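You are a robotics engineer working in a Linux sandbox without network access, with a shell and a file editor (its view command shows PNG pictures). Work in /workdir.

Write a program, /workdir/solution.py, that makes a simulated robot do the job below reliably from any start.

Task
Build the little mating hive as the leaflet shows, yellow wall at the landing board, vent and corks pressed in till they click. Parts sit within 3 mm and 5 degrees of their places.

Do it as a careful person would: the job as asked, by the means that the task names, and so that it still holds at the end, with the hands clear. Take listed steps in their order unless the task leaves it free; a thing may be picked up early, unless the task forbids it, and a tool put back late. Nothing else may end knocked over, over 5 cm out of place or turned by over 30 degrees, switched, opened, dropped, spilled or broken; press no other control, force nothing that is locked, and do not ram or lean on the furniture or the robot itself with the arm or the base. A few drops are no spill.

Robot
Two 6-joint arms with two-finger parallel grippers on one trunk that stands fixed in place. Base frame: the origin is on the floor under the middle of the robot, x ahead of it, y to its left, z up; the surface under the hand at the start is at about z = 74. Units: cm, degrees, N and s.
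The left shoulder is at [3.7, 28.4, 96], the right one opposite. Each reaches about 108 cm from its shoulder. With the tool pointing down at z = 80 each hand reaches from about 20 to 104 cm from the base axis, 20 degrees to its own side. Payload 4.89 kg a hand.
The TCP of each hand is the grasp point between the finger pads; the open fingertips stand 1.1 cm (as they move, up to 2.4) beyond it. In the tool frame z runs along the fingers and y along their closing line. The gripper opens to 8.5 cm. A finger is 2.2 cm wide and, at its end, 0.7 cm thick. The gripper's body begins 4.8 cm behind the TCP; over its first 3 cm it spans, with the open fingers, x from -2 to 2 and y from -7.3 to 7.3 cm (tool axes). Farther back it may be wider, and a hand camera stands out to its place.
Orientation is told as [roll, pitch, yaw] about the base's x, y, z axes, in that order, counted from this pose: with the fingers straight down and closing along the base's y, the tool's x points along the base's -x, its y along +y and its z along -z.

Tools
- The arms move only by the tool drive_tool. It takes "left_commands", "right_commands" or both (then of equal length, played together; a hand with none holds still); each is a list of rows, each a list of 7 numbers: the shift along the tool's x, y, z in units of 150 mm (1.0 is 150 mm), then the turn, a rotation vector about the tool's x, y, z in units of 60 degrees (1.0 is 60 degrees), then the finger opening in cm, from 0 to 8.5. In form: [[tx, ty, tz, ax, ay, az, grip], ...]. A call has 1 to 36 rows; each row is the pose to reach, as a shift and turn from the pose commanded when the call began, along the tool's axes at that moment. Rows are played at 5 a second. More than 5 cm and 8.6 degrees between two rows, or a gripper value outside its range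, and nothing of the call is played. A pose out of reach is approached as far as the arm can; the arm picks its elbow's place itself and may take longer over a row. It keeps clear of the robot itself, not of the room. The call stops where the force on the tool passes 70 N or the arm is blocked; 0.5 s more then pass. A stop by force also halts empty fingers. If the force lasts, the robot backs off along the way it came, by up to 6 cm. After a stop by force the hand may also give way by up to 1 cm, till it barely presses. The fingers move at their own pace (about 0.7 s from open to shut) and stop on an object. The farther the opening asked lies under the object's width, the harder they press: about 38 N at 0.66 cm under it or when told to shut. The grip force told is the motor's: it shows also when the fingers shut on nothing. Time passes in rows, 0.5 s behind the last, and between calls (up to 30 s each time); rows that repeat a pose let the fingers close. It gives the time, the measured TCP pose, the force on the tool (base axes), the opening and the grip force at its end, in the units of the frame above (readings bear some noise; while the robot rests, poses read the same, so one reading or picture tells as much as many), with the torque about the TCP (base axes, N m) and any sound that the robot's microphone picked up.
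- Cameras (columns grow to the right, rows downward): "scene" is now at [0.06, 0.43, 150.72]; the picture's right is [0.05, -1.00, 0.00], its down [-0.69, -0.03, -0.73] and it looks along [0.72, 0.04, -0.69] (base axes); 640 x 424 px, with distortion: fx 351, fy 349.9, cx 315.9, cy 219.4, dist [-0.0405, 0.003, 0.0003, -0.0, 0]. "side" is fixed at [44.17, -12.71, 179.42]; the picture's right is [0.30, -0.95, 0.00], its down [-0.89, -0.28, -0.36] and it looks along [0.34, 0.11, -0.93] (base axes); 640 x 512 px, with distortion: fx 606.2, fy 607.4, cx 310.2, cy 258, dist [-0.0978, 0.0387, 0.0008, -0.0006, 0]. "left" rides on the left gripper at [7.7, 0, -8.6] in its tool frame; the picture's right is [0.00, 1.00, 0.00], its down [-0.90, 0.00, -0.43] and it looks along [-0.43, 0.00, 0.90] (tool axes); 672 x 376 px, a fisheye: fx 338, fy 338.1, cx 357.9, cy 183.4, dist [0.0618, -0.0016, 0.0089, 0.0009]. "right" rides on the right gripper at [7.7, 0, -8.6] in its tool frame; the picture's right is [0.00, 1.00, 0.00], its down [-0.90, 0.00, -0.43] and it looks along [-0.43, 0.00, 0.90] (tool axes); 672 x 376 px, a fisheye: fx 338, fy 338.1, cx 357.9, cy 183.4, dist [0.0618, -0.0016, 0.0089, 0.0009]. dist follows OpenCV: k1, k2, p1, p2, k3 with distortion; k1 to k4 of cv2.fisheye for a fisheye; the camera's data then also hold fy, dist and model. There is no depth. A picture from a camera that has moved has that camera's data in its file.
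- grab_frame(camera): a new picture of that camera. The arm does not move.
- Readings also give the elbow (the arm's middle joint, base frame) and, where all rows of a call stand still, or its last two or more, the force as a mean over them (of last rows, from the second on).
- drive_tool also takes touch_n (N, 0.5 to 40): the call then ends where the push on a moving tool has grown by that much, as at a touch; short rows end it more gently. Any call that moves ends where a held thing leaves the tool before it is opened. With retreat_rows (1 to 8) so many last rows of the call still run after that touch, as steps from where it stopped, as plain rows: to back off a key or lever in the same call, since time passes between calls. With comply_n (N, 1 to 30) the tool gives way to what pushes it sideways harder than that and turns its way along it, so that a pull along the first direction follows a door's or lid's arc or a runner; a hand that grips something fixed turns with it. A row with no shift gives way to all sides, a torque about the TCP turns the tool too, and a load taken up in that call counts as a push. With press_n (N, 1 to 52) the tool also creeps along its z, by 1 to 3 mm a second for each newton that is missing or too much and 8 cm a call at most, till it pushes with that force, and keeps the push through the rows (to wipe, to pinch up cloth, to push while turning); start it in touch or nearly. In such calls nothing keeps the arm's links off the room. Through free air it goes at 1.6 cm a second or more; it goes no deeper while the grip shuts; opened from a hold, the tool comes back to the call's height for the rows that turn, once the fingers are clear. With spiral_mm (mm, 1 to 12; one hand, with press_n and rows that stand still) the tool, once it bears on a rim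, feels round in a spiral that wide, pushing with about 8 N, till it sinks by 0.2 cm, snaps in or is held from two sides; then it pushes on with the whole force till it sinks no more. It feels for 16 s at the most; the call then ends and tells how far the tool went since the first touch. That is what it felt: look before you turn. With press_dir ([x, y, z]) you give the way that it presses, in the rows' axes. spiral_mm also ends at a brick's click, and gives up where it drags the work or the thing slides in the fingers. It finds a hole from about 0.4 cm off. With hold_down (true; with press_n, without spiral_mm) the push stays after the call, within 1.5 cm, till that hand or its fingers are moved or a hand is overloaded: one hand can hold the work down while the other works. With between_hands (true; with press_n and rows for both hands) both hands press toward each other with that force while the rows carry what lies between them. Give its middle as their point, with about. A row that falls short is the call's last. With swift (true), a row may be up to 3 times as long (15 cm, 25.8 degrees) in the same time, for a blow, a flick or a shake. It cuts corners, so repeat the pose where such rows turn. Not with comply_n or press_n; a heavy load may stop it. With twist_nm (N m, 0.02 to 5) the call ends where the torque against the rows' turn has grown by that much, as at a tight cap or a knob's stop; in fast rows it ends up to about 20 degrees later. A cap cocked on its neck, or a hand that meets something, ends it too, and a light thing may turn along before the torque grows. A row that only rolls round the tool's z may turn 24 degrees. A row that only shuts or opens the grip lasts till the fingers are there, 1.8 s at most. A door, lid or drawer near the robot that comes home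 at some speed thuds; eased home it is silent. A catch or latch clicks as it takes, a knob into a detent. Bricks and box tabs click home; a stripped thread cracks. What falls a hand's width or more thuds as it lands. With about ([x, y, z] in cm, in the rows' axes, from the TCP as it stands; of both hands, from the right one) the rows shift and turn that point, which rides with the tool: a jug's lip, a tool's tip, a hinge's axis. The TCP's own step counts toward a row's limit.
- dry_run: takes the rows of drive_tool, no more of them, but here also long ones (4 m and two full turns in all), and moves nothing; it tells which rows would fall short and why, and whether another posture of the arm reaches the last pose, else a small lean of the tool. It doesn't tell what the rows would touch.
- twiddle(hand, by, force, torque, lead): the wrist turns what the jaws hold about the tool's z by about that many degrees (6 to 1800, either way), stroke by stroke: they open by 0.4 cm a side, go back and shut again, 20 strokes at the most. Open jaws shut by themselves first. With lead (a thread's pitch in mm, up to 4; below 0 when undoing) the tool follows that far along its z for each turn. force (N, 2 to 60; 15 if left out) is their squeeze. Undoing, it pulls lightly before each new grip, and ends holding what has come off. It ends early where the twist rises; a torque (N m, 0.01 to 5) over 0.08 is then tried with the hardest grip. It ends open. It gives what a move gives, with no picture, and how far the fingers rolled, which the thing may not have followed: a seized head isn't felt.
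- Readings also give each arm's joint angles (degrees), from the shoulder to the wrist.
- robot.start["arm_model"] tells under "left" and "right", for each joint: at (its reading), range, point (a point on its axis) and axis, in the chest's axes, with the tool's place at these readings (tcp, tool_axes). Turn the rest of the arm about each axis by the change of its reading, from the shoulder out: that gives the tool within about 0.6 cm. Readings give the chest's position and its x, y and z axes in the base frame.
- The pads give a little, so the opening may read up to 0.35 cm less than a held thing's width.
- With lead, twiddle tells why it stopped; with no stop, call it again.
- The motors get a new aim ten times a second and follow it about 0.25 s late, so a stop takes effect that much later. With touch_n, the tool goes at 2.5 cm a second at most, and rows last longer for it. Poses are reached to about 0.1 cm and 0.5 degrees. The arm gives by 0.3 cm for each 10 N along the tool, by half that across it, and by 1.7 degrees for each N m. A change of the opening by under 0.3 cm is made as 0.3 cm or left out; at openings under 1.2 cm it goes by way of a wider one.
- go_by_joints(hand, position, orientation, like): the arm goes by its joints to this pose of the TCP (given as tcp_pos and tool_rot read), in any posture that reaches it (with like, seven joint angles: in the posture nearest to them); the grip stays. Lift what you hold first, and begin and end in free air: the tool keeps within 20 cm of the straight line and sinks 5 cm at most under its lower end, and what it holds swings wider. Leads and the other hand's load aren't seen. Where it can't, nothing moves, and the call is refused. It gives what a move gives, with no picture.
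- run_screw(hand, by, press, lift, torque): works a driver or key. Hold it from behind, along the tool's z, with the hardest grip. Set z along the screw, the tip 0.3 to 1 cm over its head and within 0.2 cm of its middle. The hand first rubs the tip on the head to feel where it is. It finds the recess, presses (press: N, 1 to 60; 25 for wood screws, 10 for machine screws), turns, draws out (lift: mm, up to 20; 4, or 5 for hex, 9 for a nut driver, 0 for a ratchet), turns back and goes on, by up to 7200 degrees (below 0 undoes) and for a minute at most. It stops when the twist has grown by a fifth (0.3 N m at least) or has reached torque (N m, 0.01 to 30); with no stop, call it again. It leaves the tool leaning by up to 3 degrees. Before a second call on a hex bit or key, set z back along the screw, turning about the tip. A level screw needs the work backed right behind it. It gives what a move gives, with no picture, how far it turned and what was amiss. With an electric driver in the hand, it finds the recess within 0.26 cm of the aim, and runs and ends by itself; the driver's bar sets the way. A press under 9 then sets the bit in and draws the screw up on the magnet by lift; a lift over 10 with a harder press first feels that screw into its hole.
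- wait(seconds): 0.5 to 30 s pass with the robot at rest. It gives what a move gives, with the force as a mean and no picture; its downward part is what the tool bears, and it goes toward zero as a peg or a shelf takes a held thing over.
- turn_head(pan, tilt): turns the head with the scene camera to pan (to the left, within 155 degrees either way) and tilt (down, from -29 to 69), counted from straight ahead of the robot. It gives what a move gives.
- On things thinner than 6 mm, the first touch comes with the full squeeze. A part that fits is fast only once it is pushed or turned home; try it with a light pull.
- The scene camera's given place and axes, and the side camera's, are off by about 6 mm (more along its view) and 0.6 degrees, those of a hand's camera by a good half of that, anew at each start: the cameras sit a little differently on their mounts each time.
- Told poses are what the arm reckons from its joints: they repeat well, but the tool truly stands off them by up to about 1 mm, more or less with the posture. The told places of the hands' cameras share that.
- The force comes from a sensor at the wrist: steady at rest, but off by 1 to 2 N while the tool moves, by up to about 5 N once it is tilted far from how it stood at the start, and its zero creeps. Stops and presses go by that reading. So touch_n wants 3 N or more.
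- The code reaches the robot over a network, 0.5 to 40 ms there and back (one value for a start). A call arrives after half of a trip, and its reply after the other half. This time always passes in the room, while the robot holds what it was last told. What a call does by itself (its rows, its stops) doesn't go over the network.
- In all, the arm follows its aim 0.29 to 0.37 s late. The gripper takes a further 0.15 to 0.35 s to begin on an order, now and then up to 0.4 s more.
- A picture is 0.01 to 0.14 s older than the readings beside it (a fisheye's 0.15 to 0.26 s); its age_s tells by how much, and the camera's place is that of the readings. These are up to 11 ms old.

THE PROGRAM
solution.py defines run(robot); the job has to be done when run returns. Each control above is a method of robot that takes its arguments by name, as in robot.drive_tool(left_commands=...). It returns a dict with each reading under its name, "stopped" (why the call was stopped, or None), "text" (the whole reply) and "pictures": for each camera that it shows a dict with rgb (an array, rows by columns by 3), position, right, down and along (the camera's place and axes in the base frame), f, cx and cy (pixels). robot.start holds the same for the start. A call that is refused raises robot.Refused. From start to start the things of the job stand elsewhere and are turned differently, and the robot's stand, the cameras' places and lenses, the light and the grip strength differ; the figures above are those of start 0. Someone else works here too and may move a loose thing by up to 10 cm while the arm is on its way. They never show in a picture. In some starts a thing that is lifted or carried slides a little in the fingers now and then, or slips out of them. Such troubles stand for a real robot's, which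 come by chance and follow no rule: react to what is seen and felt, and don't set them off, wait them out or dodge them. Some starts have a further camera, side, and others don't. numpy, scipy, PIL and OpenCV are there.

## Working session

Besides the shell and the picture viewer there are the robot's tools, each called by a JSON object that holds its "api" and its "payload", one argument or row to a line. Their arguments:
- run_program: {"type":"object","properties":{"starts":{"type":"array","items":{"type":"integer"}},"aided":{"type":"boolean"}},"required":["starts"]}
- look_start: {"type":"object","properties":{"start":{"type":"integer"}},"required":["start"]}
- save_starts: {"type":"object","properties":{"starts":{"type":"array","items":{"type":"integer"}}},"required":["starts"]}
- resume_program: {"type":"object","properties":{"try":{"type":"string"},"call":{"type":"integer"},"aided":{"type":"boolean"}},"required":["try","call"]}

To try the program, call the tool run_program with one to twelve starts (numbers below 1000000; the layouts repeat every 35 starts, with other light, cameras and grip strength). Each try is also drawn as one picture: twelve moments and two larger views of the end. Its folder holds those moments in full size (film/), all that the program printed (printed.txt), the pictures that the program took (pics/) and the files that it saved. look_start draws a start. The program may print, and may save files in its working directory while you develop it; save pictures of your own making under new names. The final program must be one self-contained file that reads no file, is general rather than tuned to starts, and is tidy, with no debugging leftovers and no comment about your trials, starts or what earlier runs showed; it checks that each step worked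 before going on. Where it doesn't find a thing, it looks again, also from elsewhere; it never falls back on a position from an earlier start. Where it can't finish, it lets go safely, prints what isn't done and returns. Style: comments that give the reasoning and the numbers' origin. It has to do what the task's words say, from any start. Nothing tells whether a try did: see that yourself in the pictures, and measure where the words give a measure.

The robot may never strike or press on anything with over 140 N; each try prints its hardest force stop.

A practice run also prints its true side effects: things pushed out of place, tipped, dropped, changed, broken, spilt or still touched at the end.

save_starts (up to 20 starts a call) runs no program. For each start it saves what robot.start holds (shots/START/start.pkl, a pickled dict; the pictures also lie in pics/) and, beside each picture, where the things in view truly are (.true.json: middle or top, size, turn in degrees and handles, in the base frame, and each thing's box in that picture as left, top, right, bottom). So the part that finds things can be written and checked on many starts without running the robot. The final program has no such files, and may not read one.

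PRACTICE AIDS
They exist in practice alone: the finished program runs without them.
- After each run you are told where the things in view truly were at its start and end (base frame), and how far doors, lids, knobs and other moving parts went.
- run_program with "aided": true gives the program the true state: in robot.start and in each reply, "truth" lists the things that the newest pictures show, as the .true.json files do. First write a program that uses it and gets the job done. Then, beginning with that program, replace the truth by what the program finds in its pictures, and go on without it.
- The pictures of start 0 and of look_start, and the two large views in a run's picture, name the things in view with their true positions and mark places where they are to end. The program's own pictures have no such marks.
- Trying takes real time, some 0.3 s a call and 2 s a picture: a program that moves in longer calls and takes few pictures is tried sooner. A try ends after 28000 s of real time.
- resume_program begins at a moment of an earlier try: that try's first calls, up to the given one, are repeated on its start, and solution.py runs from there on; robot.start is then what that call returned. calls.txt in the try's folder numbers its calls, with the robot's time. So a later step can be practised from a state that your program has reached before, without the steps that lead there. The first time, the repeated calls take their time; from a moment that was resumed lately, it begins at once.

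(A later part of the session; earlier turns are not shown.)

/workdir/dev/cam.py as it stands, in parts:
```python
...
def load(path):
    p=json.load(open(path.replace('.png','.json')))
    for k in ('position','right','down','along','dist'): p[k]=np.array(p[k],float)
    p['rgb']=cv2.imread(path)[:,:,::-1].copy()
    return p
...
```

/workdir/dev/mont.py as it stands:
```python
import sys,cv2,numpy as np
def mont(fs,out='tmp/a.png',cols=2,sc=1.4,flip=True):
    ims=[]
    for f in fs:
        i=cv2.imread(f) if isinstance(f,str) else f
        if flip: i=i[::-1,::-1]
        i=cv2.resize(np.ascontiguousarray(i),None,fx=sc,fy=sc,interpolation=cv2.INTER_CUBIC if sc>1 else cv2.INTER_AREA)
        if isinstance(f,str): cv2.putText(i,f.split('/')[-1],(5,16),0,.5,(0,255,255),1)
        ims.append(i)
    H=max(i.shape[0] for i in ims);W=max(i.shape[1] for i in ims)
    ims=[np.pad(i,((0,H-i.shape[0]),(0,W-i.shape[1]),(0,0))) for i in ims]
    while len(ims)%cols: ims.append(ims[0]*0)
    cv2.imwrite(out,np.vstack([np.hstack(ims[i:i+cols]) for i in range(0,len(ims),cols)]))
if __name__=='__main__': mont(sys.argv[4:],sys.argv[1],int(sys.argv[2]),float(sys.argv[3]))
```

View /workdir/shots/0/pics/000_side.png

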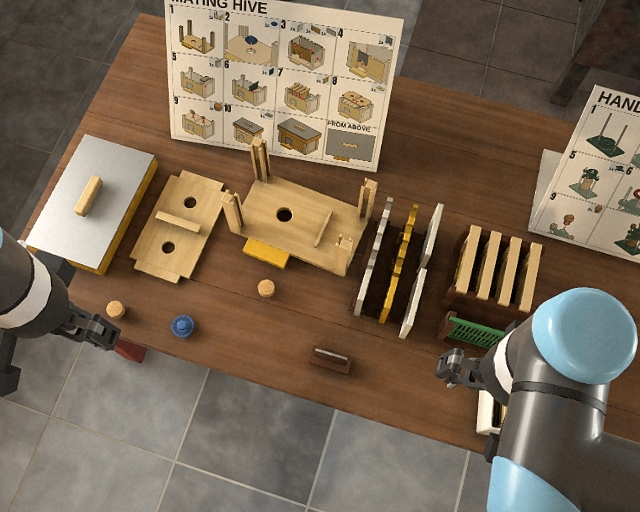

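View /workdir/tmp/leaf.png

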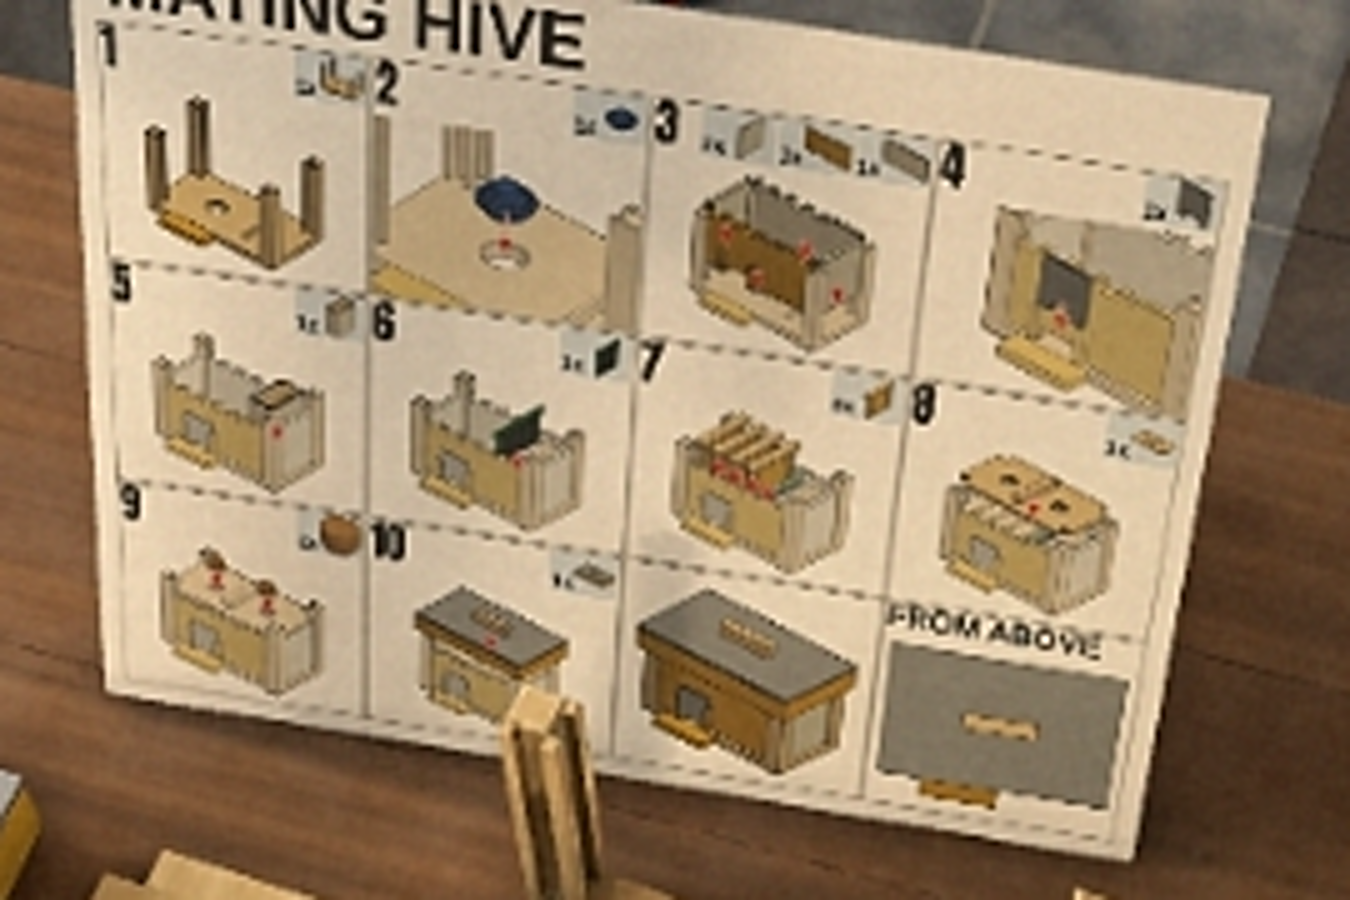

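```bash
cd /workdir; cat > tmp/lay.py <<'E'
import json,glob,pickle,numpy as np
L={}
for s in range(35):
    th={}
    for f in glob.glob(f'shots/{s}/pics/*.true.json'):
        for t in json.load(open(f))['things']:
            th[(t['name'],tuple(t['centre']))]=t
    L[s]=list(th.values())
    g=lambda n:' '.join('(%.0f,%.0f,%.0f)'%(t['centre'][0],t['centre'][1],t['yaw']) for t in L[s] if t['name']==n)
    y=[t for t in L[s] if t['name']=='yellow front wall'][0]
    print(s,'dx,dy',round(y['centre'][0]-84.2,1),round(y['centre'][1]+15.3,1),y['foot_top_z'][0],'F',g('hive floor'),'Cr',g('crown board'),'R',g('hive roof'),'Fd',g('feeder tub'),'V',g('vent insert'),'K',g('cork stopper'),'G',g('entrance gate'),'W',g('white long wall'),set(t['name'] for t in L[s])-set(t['name'] for t in L[0]) or '')
pickle.dump(L,open('tmp/lay.pkl','wb'))
E
python3 tmp/lay.py; python3 - <<'E'
import sys; sys.path.insert(0,'/workdir/dev')
import cv2,numpy as np
from mont import mont
ims=[cv2.imread(f'/workdir/shots/{s}/pics/000_right.png') for s in range(0,35,2)][:16]
mont(ims,'/workdir/tmp/b.png',4,.7,True)
E
```

```text
0 dx,dy 0.0 0.0 74.5 F (87,4,-96) Cr (81,26,-3) R (80,43,-2) Fd (65,-38,-82) V (63,18,139) K (62,30,-61) G (65,-9,-90) W (84,-11,-180) 
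1 dx,dy 0.0 0.0 74.5 F (84,6,-99) Cr (73,29,-1) R (81,45,-3) Fd (75,-50,91) V (68,-31,-122) K (65,14,27) G (65,-9,-90) W (84,-11,-180) 
2 dx,dy 0.0 0.0 74.5 F (81,6,-91) Cr (87,26,1) R (84,44,3) Fd (65,7,-42) V (94,-5,114) K (66,20,-124) G (65,-9,-90) W (87,-11,177) 
3 dx,dy 0.0 0.0 74.5 F (86,4,-96) Cr (86,27,-2) R (83,46,-175) Fd (86,-49,144) V (66,18,-12) K (62,35,-60) G (65,-9,-90) W (84,-11,-180) 
4 dx,dy 0.0 10.0 74.5 F (82,16,-92) Cr (84,37,1) R (84,53,-5) Fd (66,12,24) V (70,-2,105) K (67,36,2) G (65,1,-90) W (84,-1,-180) 
5 dx,dy 0.0 0.0 74.5 F (84,5,-99) Cr (84,27,0) R (80,45,-1) Fd (88,-45,-88) V (63,1,-56) K (62,19,63) G (65,-9,-90) W (84,-11,-180) 
6 dx,dy 0.0 15.0 74.5 F (80,19,-92) Cr (83,41,-5) R (81,59,6) Fd (91,-33,123) V (64,-11,-137) K (62,39,-126) G (65,6,-90) W (84,4,-180) 
7 dx,dy 0.0 10.0 74.5 F (85,16,177) Cr (84,39,1) R (81,56,-1) Fd (64,-25,-75) V (68,13,177) K (66,20,58) G (65,1,-90) W (84,-1,-180) 
8 dx,dy 0.0 0.0 74.5 F (82,7,176) Cr (84,25,2) R (81,43,3) Fd (70,-46,-102) V (103,-8,-156) K (63,6,-4) G (65,-9,-90) W (84,-11,-180) 
9 dx,dy 5.0 10.0 74.5 F (89,14,-89) Cr (88,35,0) R (84,54,-5) Fd (69,-16,-167) V (69,23,149) K (72,16,-23) G (70,1,-90) W (89,-1,-180) 
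10 dx,dy 5.0 0.0 74.5 F (94,6,-89) Cr (85,26,1) R (88,44,4) Fd (80,0,6) V (69,34,68) K (69,8,-116) G (70,-9,-90) W (89,-11,-180) 
11 dx,dy 0.0 0.0 74.5 F (87,5,-86) Cr (86,27,-1) R (83,44,1) Fd (65,-21,-6) V (66,39,-144) K (65,22,101) G (65,-9,-90) W (84,-11,-180) 
12 dx,dy 0.0 5.0 74.5 F (85,10,95) Cr (83,32,0) R (71,48,5) Fd (65,-16,-129) V (64,5,-139) K (72,1,86) G (65,-4,-90) W (84,-6,-180) 
13 dx,dy 0.0 20.0 74.5 F (84,24,-94) Cr (87,49,1) R (74,65,-1) Fd (66,-1,38) V (64,49,76) K (64,30,-118) G (65,11,-90) W (84,9,-180) 
14 dx,dy 0.0 0.0 74.5 F (84,6,-24) Cr (84,26,2) R (80,43,2) Fd (64,-31,-147) V (64,5,24) K (66,30,145) G (65,-9,-90) W (84,-11,-180) 
15 dx,dy 0.0 10.0 74.5 F (82,16,-90) Cr (82,37,178) R (81,53,1) Fd (66,-19,-116) V (67,16,88) K (96,26,28) G (65,1,-90) W (84,-1,-180) 
16 dx,dy 5.0 5.0 74.5 F (89,10,-102) Cr (90,32,-1) R (88,49,5) Fd (70,-16,-126) V (70,9,102) K (75,29,-100) G (70,-4,-90) W (89,-6,-180) 
17 dx,dy 0.0 10.0 74.5 F (84,16,-85) Cr (78,36,3) R (78,55,-7) Fd (69,-20,165) V (70,24,-147) K (68,17,-108) G (65,1,-90) W (84,-1,-180) 
18 dx,dy 0.0 10.0 74.5 F (83,14,-91) Cr (78,36,-6) R (78,54,-5) Fd (65,-14,-168) V (67,19,-109) K (63,13,-116) G (65,1,-90) W (84,-1,-180) 
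19 dx,dy 0.0 20.0 74.5 F (87,26,-86) Cr (88,47,-3) R (84,64,-1) Fd (70,6,-178) V (63,30,-109) K (63,38,-85) G (65,11,-90) W (84,9,-180) 
20 dx,dy 0.0 5.0 74.5 F (79,11,-84) Cr (84,32,0) R (82,47,0) Fd (66,-24,-20) V (62,27,-179) K (63,9,-126) G (65,-4,-90) W (84,-6,-180) 
21 dx,dy 0.0 5.0 74.5 F (86,11,102) Cr (84,32,0) R (83,48,0) Fd (65,-23,-136) V (70,-7,103) K (63,36,91) G (65,-4,-90) W (84,-6,-180) 
22 dx,dy 5.0 5.0 74.5 F (89,10,-146) Cr (91,33,9) R (80,51,178) Fd (70,-24,73) V (70,11,-104) K (76,-9,163) G (70,-4,-90) W (90,-6,179) 
23 dx,dy 0.0 20.0 74.5 F (82,25,72) Cr (86,47,-1) R (74,64,-6) Fd (63,-1,1) V (65,29,-103) K (64,45,124) G (65,11,-90) W (84,9,-180) 
24 dx,dy 0.0 0.0 74.5 F (81,7,-85) Cr (84,27,0) R (82,44,3) Fd (65,-21,171) V (67,1,-63) K (66,20,137) G (65,-9,-90) W (84,-11,-180) 
25 dx,dy 0.0 10.0 74.5 F (83,16,-87) Cr (80,36,0) R (80,54,3) Fd (66,-18,99) V (67,12,-110) K (68,19,-70) G (65,1,-90) W (84,-1,-180) 
26 dx,dy 0.0 5.0 74.5 F (80,13,-6) Cr (84,31,4) R (80,50,173) Fd (63,-24,-34) V (69,-10,-88) K (68,27,-165) G (65,-4,-90) W (84,-6,-180) 
27 dx,dy 0.0 15.0 74.5 F (79,20,-103) Cr (84,41,1) R (79,59,-1) Fd (66,-20,-27) V (63,22,-54) K (63,45,36) G (65,6,-90) W (84,4,-180) 
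28 dx,dy 0.0 10.0 74.5 F (81,14,-84) Cr (84,37,0) R (81,54,0) Fd (68,-29,-165) V (67,29,97) K (63,42,-169) G (65,1,-90) W (82,-1,180) 
29 dx,dy 0.0 0.0 74.5 F (82,6,-90) Cr (85,27,-5) R (80,44,5) Fd (66,-24,76) V (66,0,106) K (98,16,-47) G (65,-9,-90) W (84,-11,-180) 
30 dx,dy 0.0 15.0 74.5 F (85,19,-80) Cr (82,41,1) R (78,59,-6) Fd (65,17,-45) V (66,31,129) K (60,40,-23) G (65,6,-90) W (84,4,-180) 
31 dx,dy 0.0 5.0 74.5 F (86,10,-104) Cr (83,32,0) R (83,49,-5) Fd (67,-28,-8) V (66,34,-56) K (62,14,114) G (65,-4,-90) W (84,-6,-180) 
32 dx,dy 0.0 15.0 74.5 F (81,21,-93) Cr (83,41,0) R (80,59,-2) Fd (67,-23,-155) V (61,34,93) K (65,41,173) G (65,6,-90) W (84,4,-180) 
33 dx,dy 0.0 10.0 74.5 F (86,13,-86) Cr (89,34,2) R (81,54,-5) Fd (86,-37,124) V (66,42,-1) K (64,26,-85) G (65,1,-90) W (84,-1,-180) 
34 dx,dy 0.0 0.0 74.5 F (84,9,-4) Cr (85,27,0) R (82,43,-2) Fd (67,-20,37) V (77,-5,-88) K (66,29,-157) G (65,-9,-90) W (84,-11,-180) 
```

View /workdir/tmp/b.png

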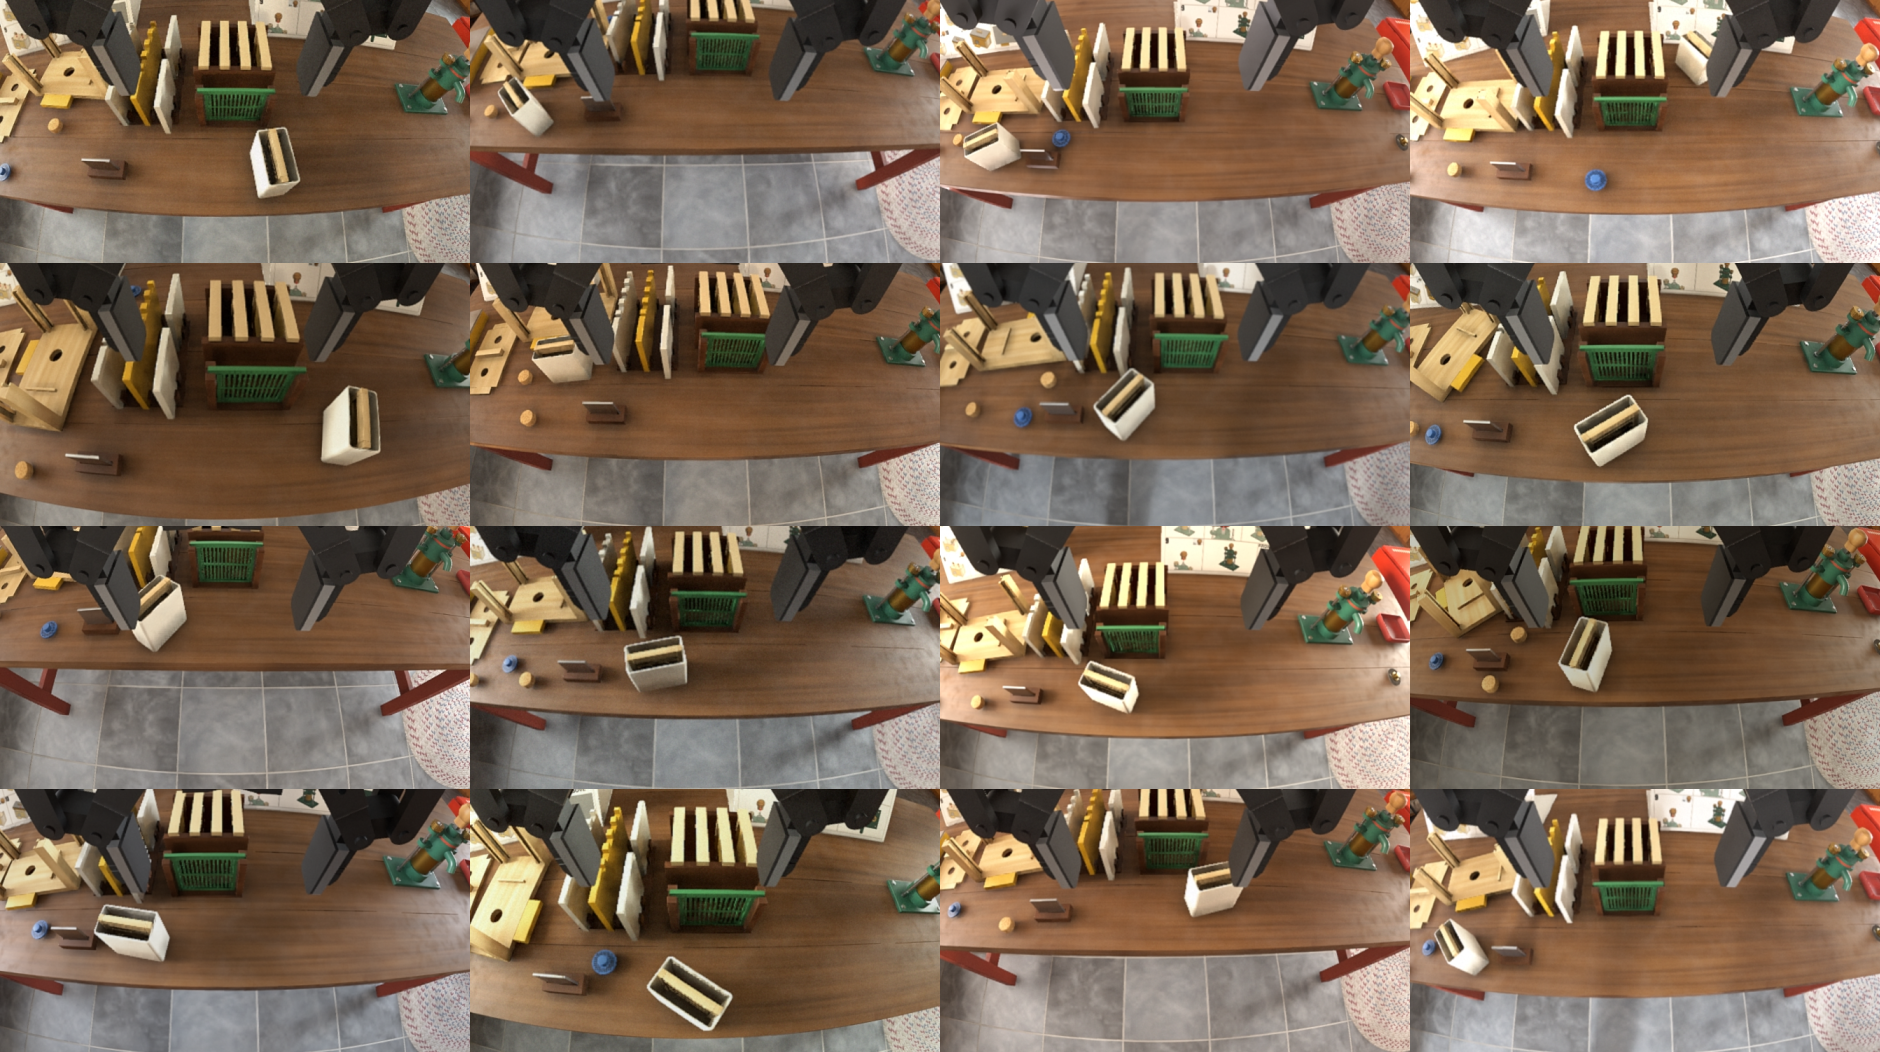

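```bash
cd /workdir; cat solution.py; cat runs/008_start1/printed.txt | cut -c1-220 | head -150
```

```text
import numpy as np, time, pickle
from scipy.spatial.transform import Rotation as Rot
R0=np.diag([-1.,1,-1])
def rpy(r,p,y): return Rot.from_euler('xyz',[r,p,y],degrees=True).as_matrix()@R0
def ypose(yaw,tilt=0,roll=0):
    return Rot.from_euler('xyz',[roll,-tilt,yaw],degrees=True).as_matrix()@R0
class Arm:
    def __init__(s,robot,side):
        s.robot=robot; s.side=side; s.take(robot.start); s.grip=min(8.5,robot.start[side+'_finger_gap'])
    def take(s,r):
        s.r=r; s.p=np.array(r[s.side+'_tcp_pos'],float); s.R=rpy(*r[s.side+'_tool_rot'])
    def rows(s,p,R,grip,step=4.5,dstep=8.0):
        d=s.R.T@(np.array(p,float)-s.p); w=Rot.from_matrix(s.R.T@R).as_rotvec(degrees=True)
        n=int(max(1,np.ceil(np.linalg.norm(d)/step),np.ceil(np.linalg.norm(w)/dstep)))
        return [[*(d*k/n/15),*(w*k/n/60),grip] for k in range(1,n+1)]
    def go(s,p,R=None,grip=None,step=4.5,hold=1,**kw):
        if R is None: R=s.R
        if grip is not None: s.grip=grip
        rows=s.rows(p,R,s.grip,step); rows+=rows[-1:]*hold
        r=s.robot.drive_tool(**{s.side+'_commands':[[float(v) for v in x] for x in rows[:36]]},**kw); s.take(r)
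        e=np.linalg.norm(s.p-p)
        if e>0.3 or r['stopped']: print('go',s.side,np.round(p,2),'got',s.p,r['stopped'])
        return r
    def cam(s,c,R):
        return s.go(np.array(c,float)-R@np.array([7.7,0,-8.6]),R)
    def look(s,target,dist,yaw,tilt):
        R=ypose(yaw,tilt); al=R@np.array([-.43,0,.903])
        r=s.cam(np.array(target,float)-dist*al,R); return r
def stretch(side,p,R):
    sg=1 if side=='left' else -1
    z=R[:,2]; w=np.array(p,float)-24.2*z-np.array([6,42*sg,96.])
    D=np.hypot(w[0],w[1]); a=np.arctan2(w[1],w[0])+sg*np.arcsin(12.7/D)
    u=np.array([np.cos(a),np.sin(a),0]); n=np.array([-u[1],u[0],0])
    f=np.cross(z,n); f/=np.linalg.norm(f)
    w5=w-10*f
    return np.hypot(w5@u,w5[2])
def goyaw(A,p,yaw,tilt,zsafe=None):
    y0,t0=getattr(A,'yt',(0,0))
    n=int(abs(yaw-y0)//80)+1; p0=A.p.copy()
    for k in range(1,n+1):
        A.go(p0+(np.array(p)-p0)*k/n,ypose(y0+(yaw-y0)*k/n,t0+(tilt-t0)*k/n),hold=1 if k<n else 4)
    A.yt=(yaw,tilt)
def view(A,target,dist,yaw,tilt,zmin=91,dry=False):
    R=ypose(yaw,tilt); al=R@np.array([-.30,0,.954])
    p=np.array(target,float)-dist*al-R@np.array([7.7,0,-8.6])
    s=stretch(A.side,p,R)
    print(A.side,target,dist,yaw,tilt,p.round(1),round(s,1),'SKIP' if s>81 or p[2]<zmin else '')
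    if s>81 or p[2]<zmin or dry: return
    goyaw(A,p,yaw,tilt); A.robot.grab_frame(camera=A.side)
def run(robot):
    A=Arm(robot,'right'); cp=A.p.copy(); cR=A.R.copy(); rng=np.random.default_rng(0); log=[]
    def go(p,R,n=None,hold=1,tag='',**kw):
        nonlocal cp,cR
        d=cR.T@(p-cp); w=Rot.from_matrix(cR.T@R).as_rotvec(degrees=True)
        n=n or int(max(1,np.ceil(np.linalg.norm(d)/4),np.ceil(np.linalg.norm(w)/8)))
        rows=[[*map(float,d*k/n/15),*map(float,w*k/n/60),1.] for k in range(1,n+1)]
        A.take(robot.drive_tool(right_commands=rows+rows[-1:]*hold,**kw)); cp,cR=p.copy(),R.copy()
        log.append((tag,p,R,A.p,A.R,A.r['right_joint angles']))
    p=np.array([68,-5,100.]); R=ypose(35,20)
    go(p,R,tag='arrive')
    for ax in range(3):
        for k in range(16): p=p+.025*R[:,ax]*(1 if k<11 else -1); go(p,R,tag=f't{ax}')
    for ax in range(3):
        for k in range(16): R=R@Rot.from_rotvec(np.eye(3)[ax]*.125*(1 if k<11 else -1),degrees=True).as_matrix(); go(p,R,tag=f'r{ax}')
    for k in range(10):
        go(p+rng.uniform(-2,2,3),R@Rot.from_rotvec(rng.uniform(-4,4,3),degrees=True).as_matrix(),tag='away'); go(p,R,tag='back')
    pickle.dump(log,open('servo.pkl','wb'))
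```

```bash
cd /workdir; ls runs/008_start1; python3 - <<'E'
import pickle,numpy as np,glob
from scipy.spatial.transform import Rotation as Rot
f=glob.glob('runs/008_start1/servo.pkl')+glob.glob('servo.pkl')
log=pickle.load(open(f[0],'rb'))
np.set_printoptions(suppress=True,linewidth=200,precision=2)
for tag,p,R,q,Q,j in log:
    if tag=='away': continue
    print(tag.ljust(6),R.T@(q-p),Rot.from_matrix(R.T@Q).as_rotvec(degrees=True),np.array(j)[[0,1,3,4,5,6]])
E
```

```text
calls.txt
film
film.png
pics
printed.txt
servo.pkl
solution.py
arrive [ 0.    0.03 -0.  ] [-0.13  0.1   0.19] [ 18.2  23.7  89.5 132.4  84.2 -15.6]
t0     [-0.01  0.   -0.02] [-0.1  -0.    0.28] [ 18.2  23.7  89.6 132.4  84.2 -15.6]
t0     [-0.04  0.01 -0.02] [-0.1  -0.    0.28] [ 18.2  23.7  89.6 132.4  84.2 -15.6]
t0     [-0.06  0.   -0.02] [-0.1  -0.    0.28] [ 18.2  23.7  89.6 132.4  84.2 -15.6]
t0     [-0.08  0.   -0.02] [-0.1  -0.    0.28] [ 18.2  23.7  89.6 132.4  84.2 -15.6]
t0     [-0.02  0.   -0.03] [-0.1  -0.    0.28] [ 18.1  23.6  89.7 132.4  84.2 -15.7]
t0     [-0.04  0.   -0.02] [-0.1  -0.    0.28] [ 18.1  23.6  89.7 132.4  84.2 -15.7]
t0     [-0.07  0.   -0.02] [-0.1  -0.    0.28] [ 18.1  23.6  89.7 132.4  84.2 -15.7]
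t0     [-0.09  0.   -0.02] [-0.1  -0.    0.28] [ 18.1  23.6  89.7 132.4  84.2 -15.7]
t0     [-0.12  0.   -0.02] [-0.1  -0.    0.28] [ 18.1  23.6  89.7 132.4  84.2 -15.7]
t0     [-0.01 -0.   -0.  ] [-0.1  -0.    0.28] [ 18.1  23.5  90.  132.6  84.2 -15.7]
t0     [-0.04 -0.    0.01] [-0.1  -0.    0.28] [ 18.1  23.5  90.  132.6  84.2 -15.7]
t0     [-0.01 -0.   -0.  ] [-0.1  -0.    0.28] [ 18.1  23.5  90.  132.6  84.2 -15.7]
t0     [ 0.01 -0.   -0.  ] [-0.1  -0.    0.28] [ 18.1  23.5  90.  132.6  84.2 -15.7]
t0     [ 0.04 -0.   -0.  ] [-0.1  -0.    0.28] [ 18.1  23.5  90.  132.6  84.2 -15.7]
t0     [ 0.06 -0.   -0.  ] [-0.1  -0.    0.28] [ 18.1  23.5  90.  132.6  84.2 -15.7]
t0     [ 0.09 -0.   -0.  ] [-0.1  -0.    0.28] [ 18.1  23.5  90.  132.6  84.2 -15.7]
t1     [0.01 0.07 0.03] [-0.1  -0.    0.28] [ 18.2  23.5  89.9 132.6  84.2 -15.6]
t1     [0.   0.03 0.02] [-0.1  -0.    0.28] [ 18.2  23.5  89.9 132.6  84.2 -15.6]
t1     [0.01 0.01 0.03] [-0.1  -0.    0.28] [ 18.2  23.5  89.9 132.6  84.2 -15.6]
t1     [ 0.01 -0.02  0.03] [-0.1  -0.    0.28] [ 18.2  23.5  89.9 132.6  84.2 -15.6]
t1     [ 0.01 -0.04  0.03] [-0.1  -0.    0.28] [ 18.2  23.5  89.9 132.6  84.2 -15.6]
t1     [ 0.01 -0.07  0.03] [-0.1  -0.    0.28] [ 18.2  23.5  89.9 132.6  84.2 -15.6]
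t1     [-0.02 -0.03  0.06] [-0.1  -0.    0.28] [ 18.3  23.6  89.8 132.5  84.2 -15.5]
t1     [-0.01 -0.05  0.07] [-0.1  -0.    0.28] [ 18.3  23.6  89.8 132.5  84.2 -15.5]
t1     [-0.02 -0.07  0.07] [-0.1  -0.    0.28] [ 18.3  23.6  89.8 132.5  84.2 -15.5]
t1     [-0.02 -0.1   0.07] [-0.1  -0.    0.28] [ 18.3  23.6  89.8 132.5  84.2 -15.5]
t1     [ 0.03 -0.05  0.05] [-0.1  -0.    0.28] [ 18.3  23.5  89.9 132.6  84.2 -15.5]
t1     [ 0.03 -0.02  0.05] [-0.1  -0.    0.28] [ 18.3  23.5  89.9 132.6  84.2 -15.5]
t1     [0.03 0.   0.05] [-0.1  -0.    0.28] [ 18.3  23.5  89.9 132.6  84.2 -15.5]
t1     [0.03 0.03 0.06] [-0.1  -0.    0.28] [ 18.3  23.5  89.9 132.6  84.2 -15.5]
t1     [-0.02 -0.01  0.08] [-0.1  -0.    0.28] [ 18.3  23.6  89.8 132.5  84.2 -15.5]
t1     [-0.03  0.02  0.08] [-0.1  -0.    0.28] [ 18.3  23.6  89.8 132.5  84.2 -15.5]
t2     [-0.03  0.02  0.06] [-0.1  -0.    0.28] [ 18.3  23.6  89.8 132.5  84.2 -15.5]
t2     [-0.03  0.02  0.02] [-0.1  -0.    0.28] [ 18.3  23.6  89.8 132.5  84.2 -15.5]
t2     [-0.03  0.02 -0.  ] [-0.1  -0.    0.28] [ 18.3  23.6  89.8 132.5  84.2 -15.5]
t2     [-0.01  0.02  0.05] [-0.1  -0.    0.28] [ 18.3  23.7  89.9 132.7  84.2 -15.5]
t2     [-0.01  0.02  0.03] [-0.1  -0.    0.28] [ 18.3  23.7  89.9 132.7  84.2 -15.5]
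t2     [-0.01  0.02  0.  ] [-0.1  -0.    0.28] [ 18.3  23.7  89.9 132.7  84.2 -15.5]
t2     [-0.01  0.02 -0.02] [-0.1  -0.    0.28] [ 18.3  23.7  89.9 132.7  84.2 -15.5]
t2     [-0.03 -0.01  0.02] [-0.1  -0.    0.28] [ 18.3  23.8  89.8 132.7  84.2 -15.5]
t2     [-0.03 -0.01 -0.  ] [-0.1  -0.    0.28] [ 18.3  23.8  89.8 132.7  84.2 -15.5]
t2     [-0.01 -0.    0.08] [-0.1  -0.    0.28] [ 18.3  23.8  89.9 132.9  84.2 -15.5]
t2     [-0.01 -0.    0.06] [-0.1  -0.    0.28] [ 18.3  23.8  89.9 132.9  84.2 -15.5]
t2     [-0.   -0.01  0.08] [-0.1  -0.    0.28] [ 18.3  23.8  89.9 132.9  84.2 -15.5]
t2     [-0.03  0.01  0.06] [-0.1  -0.    0.28] [ 18.3  23.8  89.9 132.8  84.2 -15.5]
t2     [-0.03  0.01  0.1 ] [-0.1  -0.    0.28] [ 18.3  23.8  89.9 132.8  84.2 -15.5]
t2     [-0.03  0.01  0.12] [-0.1  -0.    0.28] [ 18.3  23.8  89.9 132.8  84.2 -15.5]
t2     [-0.03 -0.02  0.04] [-0.1  -0.    0.28] [ 18.3  23.7  89.8 132.7  84.2 -15.5]
r0     [-0.03 -0.02  0.04] [-0.22 -0.    0.28] [ 18.3  23.7  89.8 132.7  84.2 -15.5]
r0     [-0.02 -0.    0.05] [0.08 0.   0.09] [ 18.4  23.7  89.9 132.9  84.7 -15.5]
r0     [-0.01 -0.01  0.05] [-0.04  0.    0.09] [ 18.4  23.7  89.9 132.9  84.7 -15.5]
r0     [-0.01 -0.01  0.05] [-0.17  0.    0.09] [ 18.4  23.7  89.9 132.9  84.7 -15.5]
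r0     [-0.01 -0.01  0.05] [-0.29  0.    0.09] [ 18.4  23.7  89.9 132.9  84.7 -15.5]
r0     [-0.01 -0.02  0.05] [ 0.02 -0.   -0.09] [ 18.6  23.7  90.  133.2  85.2 -15.5]
r0     [-0.   -0.02  0.06] [-0.11 -0.   -0.09] [ 18.6  23.7  89.9 133.1  85.2 -15.5]
r0     [-0.   -0.02  0.06] [-0.23 -0.   -0.09] [ 18.6  23.7  89.9 133.1  85.2 -15.5]
r0     [-0.   -0.02  0.06] [-0.36 -0.   -0.09] [ 18.6  23.7  89.9 133.1  85.2 -15.5]
r0     [-0.01 -0.01  0.06] [-0.12  0.3  -0.19] [ 18.7  23.8  89.7 132.8  85.6 -15.5]
r0     [-0.01 -0.01  0.06] [-0.24  0.3  -0.19] [ 18.8  23.8  89.7 132.8  85.7 -15.5]
r0     [-0.01 -0.01  0.06] [-0.12  0.3  -0.19] [ 18.8  23.8  89.7 132.8  85.7 -15.5]
r0     [-0.01 -0.01  0.06] [ 0.01  0.3  -0.19] [ 18.8  23.8  89.7 132.8  85.7 -15.5]
r0     [-0.   -0.02  0.06] [-0.23 -0.   -0.09] [ 18.6  23.7  89.9 133.1  85.2 -15.5]
r0     [-0.   -0.02  0.06] [-0.11 -0.   -0.09] [ 18.6  23.7  89.9 133.1  85.2 -15.5]
r0     [-0.   -0.02  0.06] [ 0.02 -0.   -0.09] [ 18.6  23.7  89.9 133.1  85.2 -15.5]
r1     [-0.   -0.02  0.06] [ 0.02 -0.13 -0.09] [ 18.6  23.7  89.9 133.1  85.2 -15.5]
r1     [-0.   -0.02  0.06] [ 0.02 -0.25 -0.09] [ 18.6  23.7  89.9 133.1  85.2 -15.5]
r1     [-0.01 -0.02  0.07] [-0.35  0.02 -0.01] [ 18.5  23.8  89.6 132.4  85.  -15.5]
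r1     [-0.01 -0.02  0.07] [-0.35 -0.1  -0.01] [ 18.5  23.8  89.6 132.4  85.  -15.5]
r1     [-0.01 -0.02  0.06] [ 0.12  0.07 -0.1 ] [ 18.7  23.9  89.3 132.1  85.5 -15.5]
r1     [-0.01 -0.02  0.06] [ 0.12 -0.05 -0.1 ] [ 18.7  23.9  89.3 132.1  85.5 -15.5]
r1     [-0.01 -0.02  0.06] [ 0.12 -0.18 -0.1 ] [ 18.7  23.9  89.3 132.1  85.5 -15.5]
r1     [-0.03 -0.03  0.05] [-0.25  0.1  -0.01] [ 18.6  24.   88.9 131.3  85.3 -15.5]
r1     [-0.01 -0.02  0.06] [-0.25 -0.03 -0.01] [ 18.6  24.   88.9 131.3  85.3 -15.5]
r1     [-0.02 -0.03  0.06] [-0.25 -0.15 -0.01] [ 18.6  24.   88.9 131.3  85.3 -15.5]
r1     [-0.02 -0.03  0.06] [-0.25 -0.28 -0.01] [ 18.6  24.   88.9 131.3  85.3 -15.5]
r1     [-0.01 -0.02  0.06] [-0.25 -0.15 -0.01] [ 18.6  24.   88.9 131.3  85.3 -15.5]
r1     [-0.01 -0.02  0.06] [-0.25 -0.03 -0.01] [ 18.6  24.   88.9 131.3  85.3 -15.5]
r1     [-0.01 -0.02  0.06] [-0.25  0.1  -0.01] [ 18.6  24.   88.9 131.3  85.3 -15.5]
r1     [-0.02 -0.03  0.06] [-0.25  0.22 -0.01] [ 18.6  24.   88.9 131.3  85.3 -15.5]
r1     [-0.01 -0.02  0.06] [ 0.12 -0.05 -0.1 ] [ 18.7  23.9  89.3 132.1  85.5 -15.5]
r2     [-0.01 -0.02  0.05] [ 0.12 -0.05 -0.23] [ 18.7  23.9  89.3 132.1  85.5 -15.5]
r2     [-0.01 -0.02  0.06] [ 0.12 -0.05 -0.35] [ 18.7  23.9  89.3 132.1  85.5 -15.5]
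r2     [-0.01 -0.01  0.05] [ 0.28 -0.05 -0.01] [ 18.8  23.9  89.3 132.1  85.6 -15. ]
r2     [-0.01 -0.02  0.05] [ 0.28 -0.05 -0.13] [ 18.7  23.9  89.3 132.1  85.6 -15. ]
r2     [-0.01 -0.02  0.05] [ 0.28 -0.05 -0.26] [ 18.7  23.9  89.3 132.1  85.6 -15. ]
r2     [-0.01 -0.02  0.05] [ 0.28 -0.05 -0.38] [ 18.7  23.9  89.3 132.1  85.6 -15. ]
r2     [-0.01 -0.02  0.04] [-0.05 -0.04 -0.03] [ 18.6  23.9  89.2 131.9  85.3 -14.6]
r2     [-0.01 -0.02  0.04] [-0.05 -0.04 -0.16] [ 18.6  23.9  89.2 131.9  85.3 -14.6]
r2     [-0.01 -0.02  0.04] [-0.05 -0.04 -0.28] [ 18.6  23.9  89.2 131.9  85.3 -14.6]
r2     [-0.01 -0.02  0.04] [ 0.11 -0.04  0.06] [ 18.7  23.9  89.2 131.9  85.5 -14.1]
r2     [-0.01 -0.02  0.04] [ 0.11 -0.04 -0.06] [ 18.7  23.9  89.2 131.9  85.5 -14.1]
r2     [-0.01 -0.02  0.04] [ 0.11 -0.04  0.06] [ 18.7  23.9  89.2 131.9  85.5 -14.1]
r2     [-0.01 -0.02  0.04] [ 0.11 -0.04  0.19] [ 18.7  23.9  89.2 131.9  85.5 -14.1]
r2     [-0.   -0.03  0.04] [-0.05 -0.04 -0.16] [ 18.6  23.9  89.2 131.9  85.3 -14.6]
r2     [-0.01 -0.02  0.04] [-0.05 -0.04 -0.03] [ 18.6  23.9  89.2 131.9  85.3 -14.6]
r2     [-0.01 -0.02  0.04] [-0.05 -0.04  0.09] [ 18.6  23.9  89.2 131.9  85.3 -14.6]
back   [-0.01 -0.02  0.04] [-0.15  0.06  0.09] [ 18.6  23.9  89.2 131.7  85.3 -14.6]
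back   [-0.05 -0.01 -0.01] [-0.09 -0.04 -0.29] [ 18.6  23.9  89.3 132.   85.3 -15. ]
back   [-0.05 -0.05  0.02] [0.08 0.06 0.18] [ 18.7  23.9  89.2 131.8  85.5 -14.5]
back   [-0.03 -0.03  0.06] [-0.02  0.06  0.18] [ 18.6  23.9  89.2 131.9  85.4 -14.5]
back   [-0.03  0.02  0.03] [-0.15  0.06  0.09] [ 18.6  23.9  89.2 131.8  85.3 -14.7]
back   [-0.03  0.02  0.04] [-0.02 -0.04  0.18] [ 18.6  23.9  89.3 131.9  85.3 -14.5]
back   [-0.02 -0.01  0.03] [-0.22 -0.04 -0.1 ] [ 18.6  23.9  89.4 132.   85.2 -14.8]
back   [-0.03 -0.03 -0.  ] [ 0.05 -0.04  0.09] [ 18.6  23.9  89.2 131.9  85.4 -14.6]
back   [-0.   -0.03  0.01] [-0.22 -0.04 -0.1 ] [ 18.5  23.9  89.3 131.9  85.1 -14.9]
back   [ 0.01 -0.    0.02] [-0.22 -0.04 -0.1 ] [ 18.6  23.8  89.3 131.9  85.1 -14.9]
```

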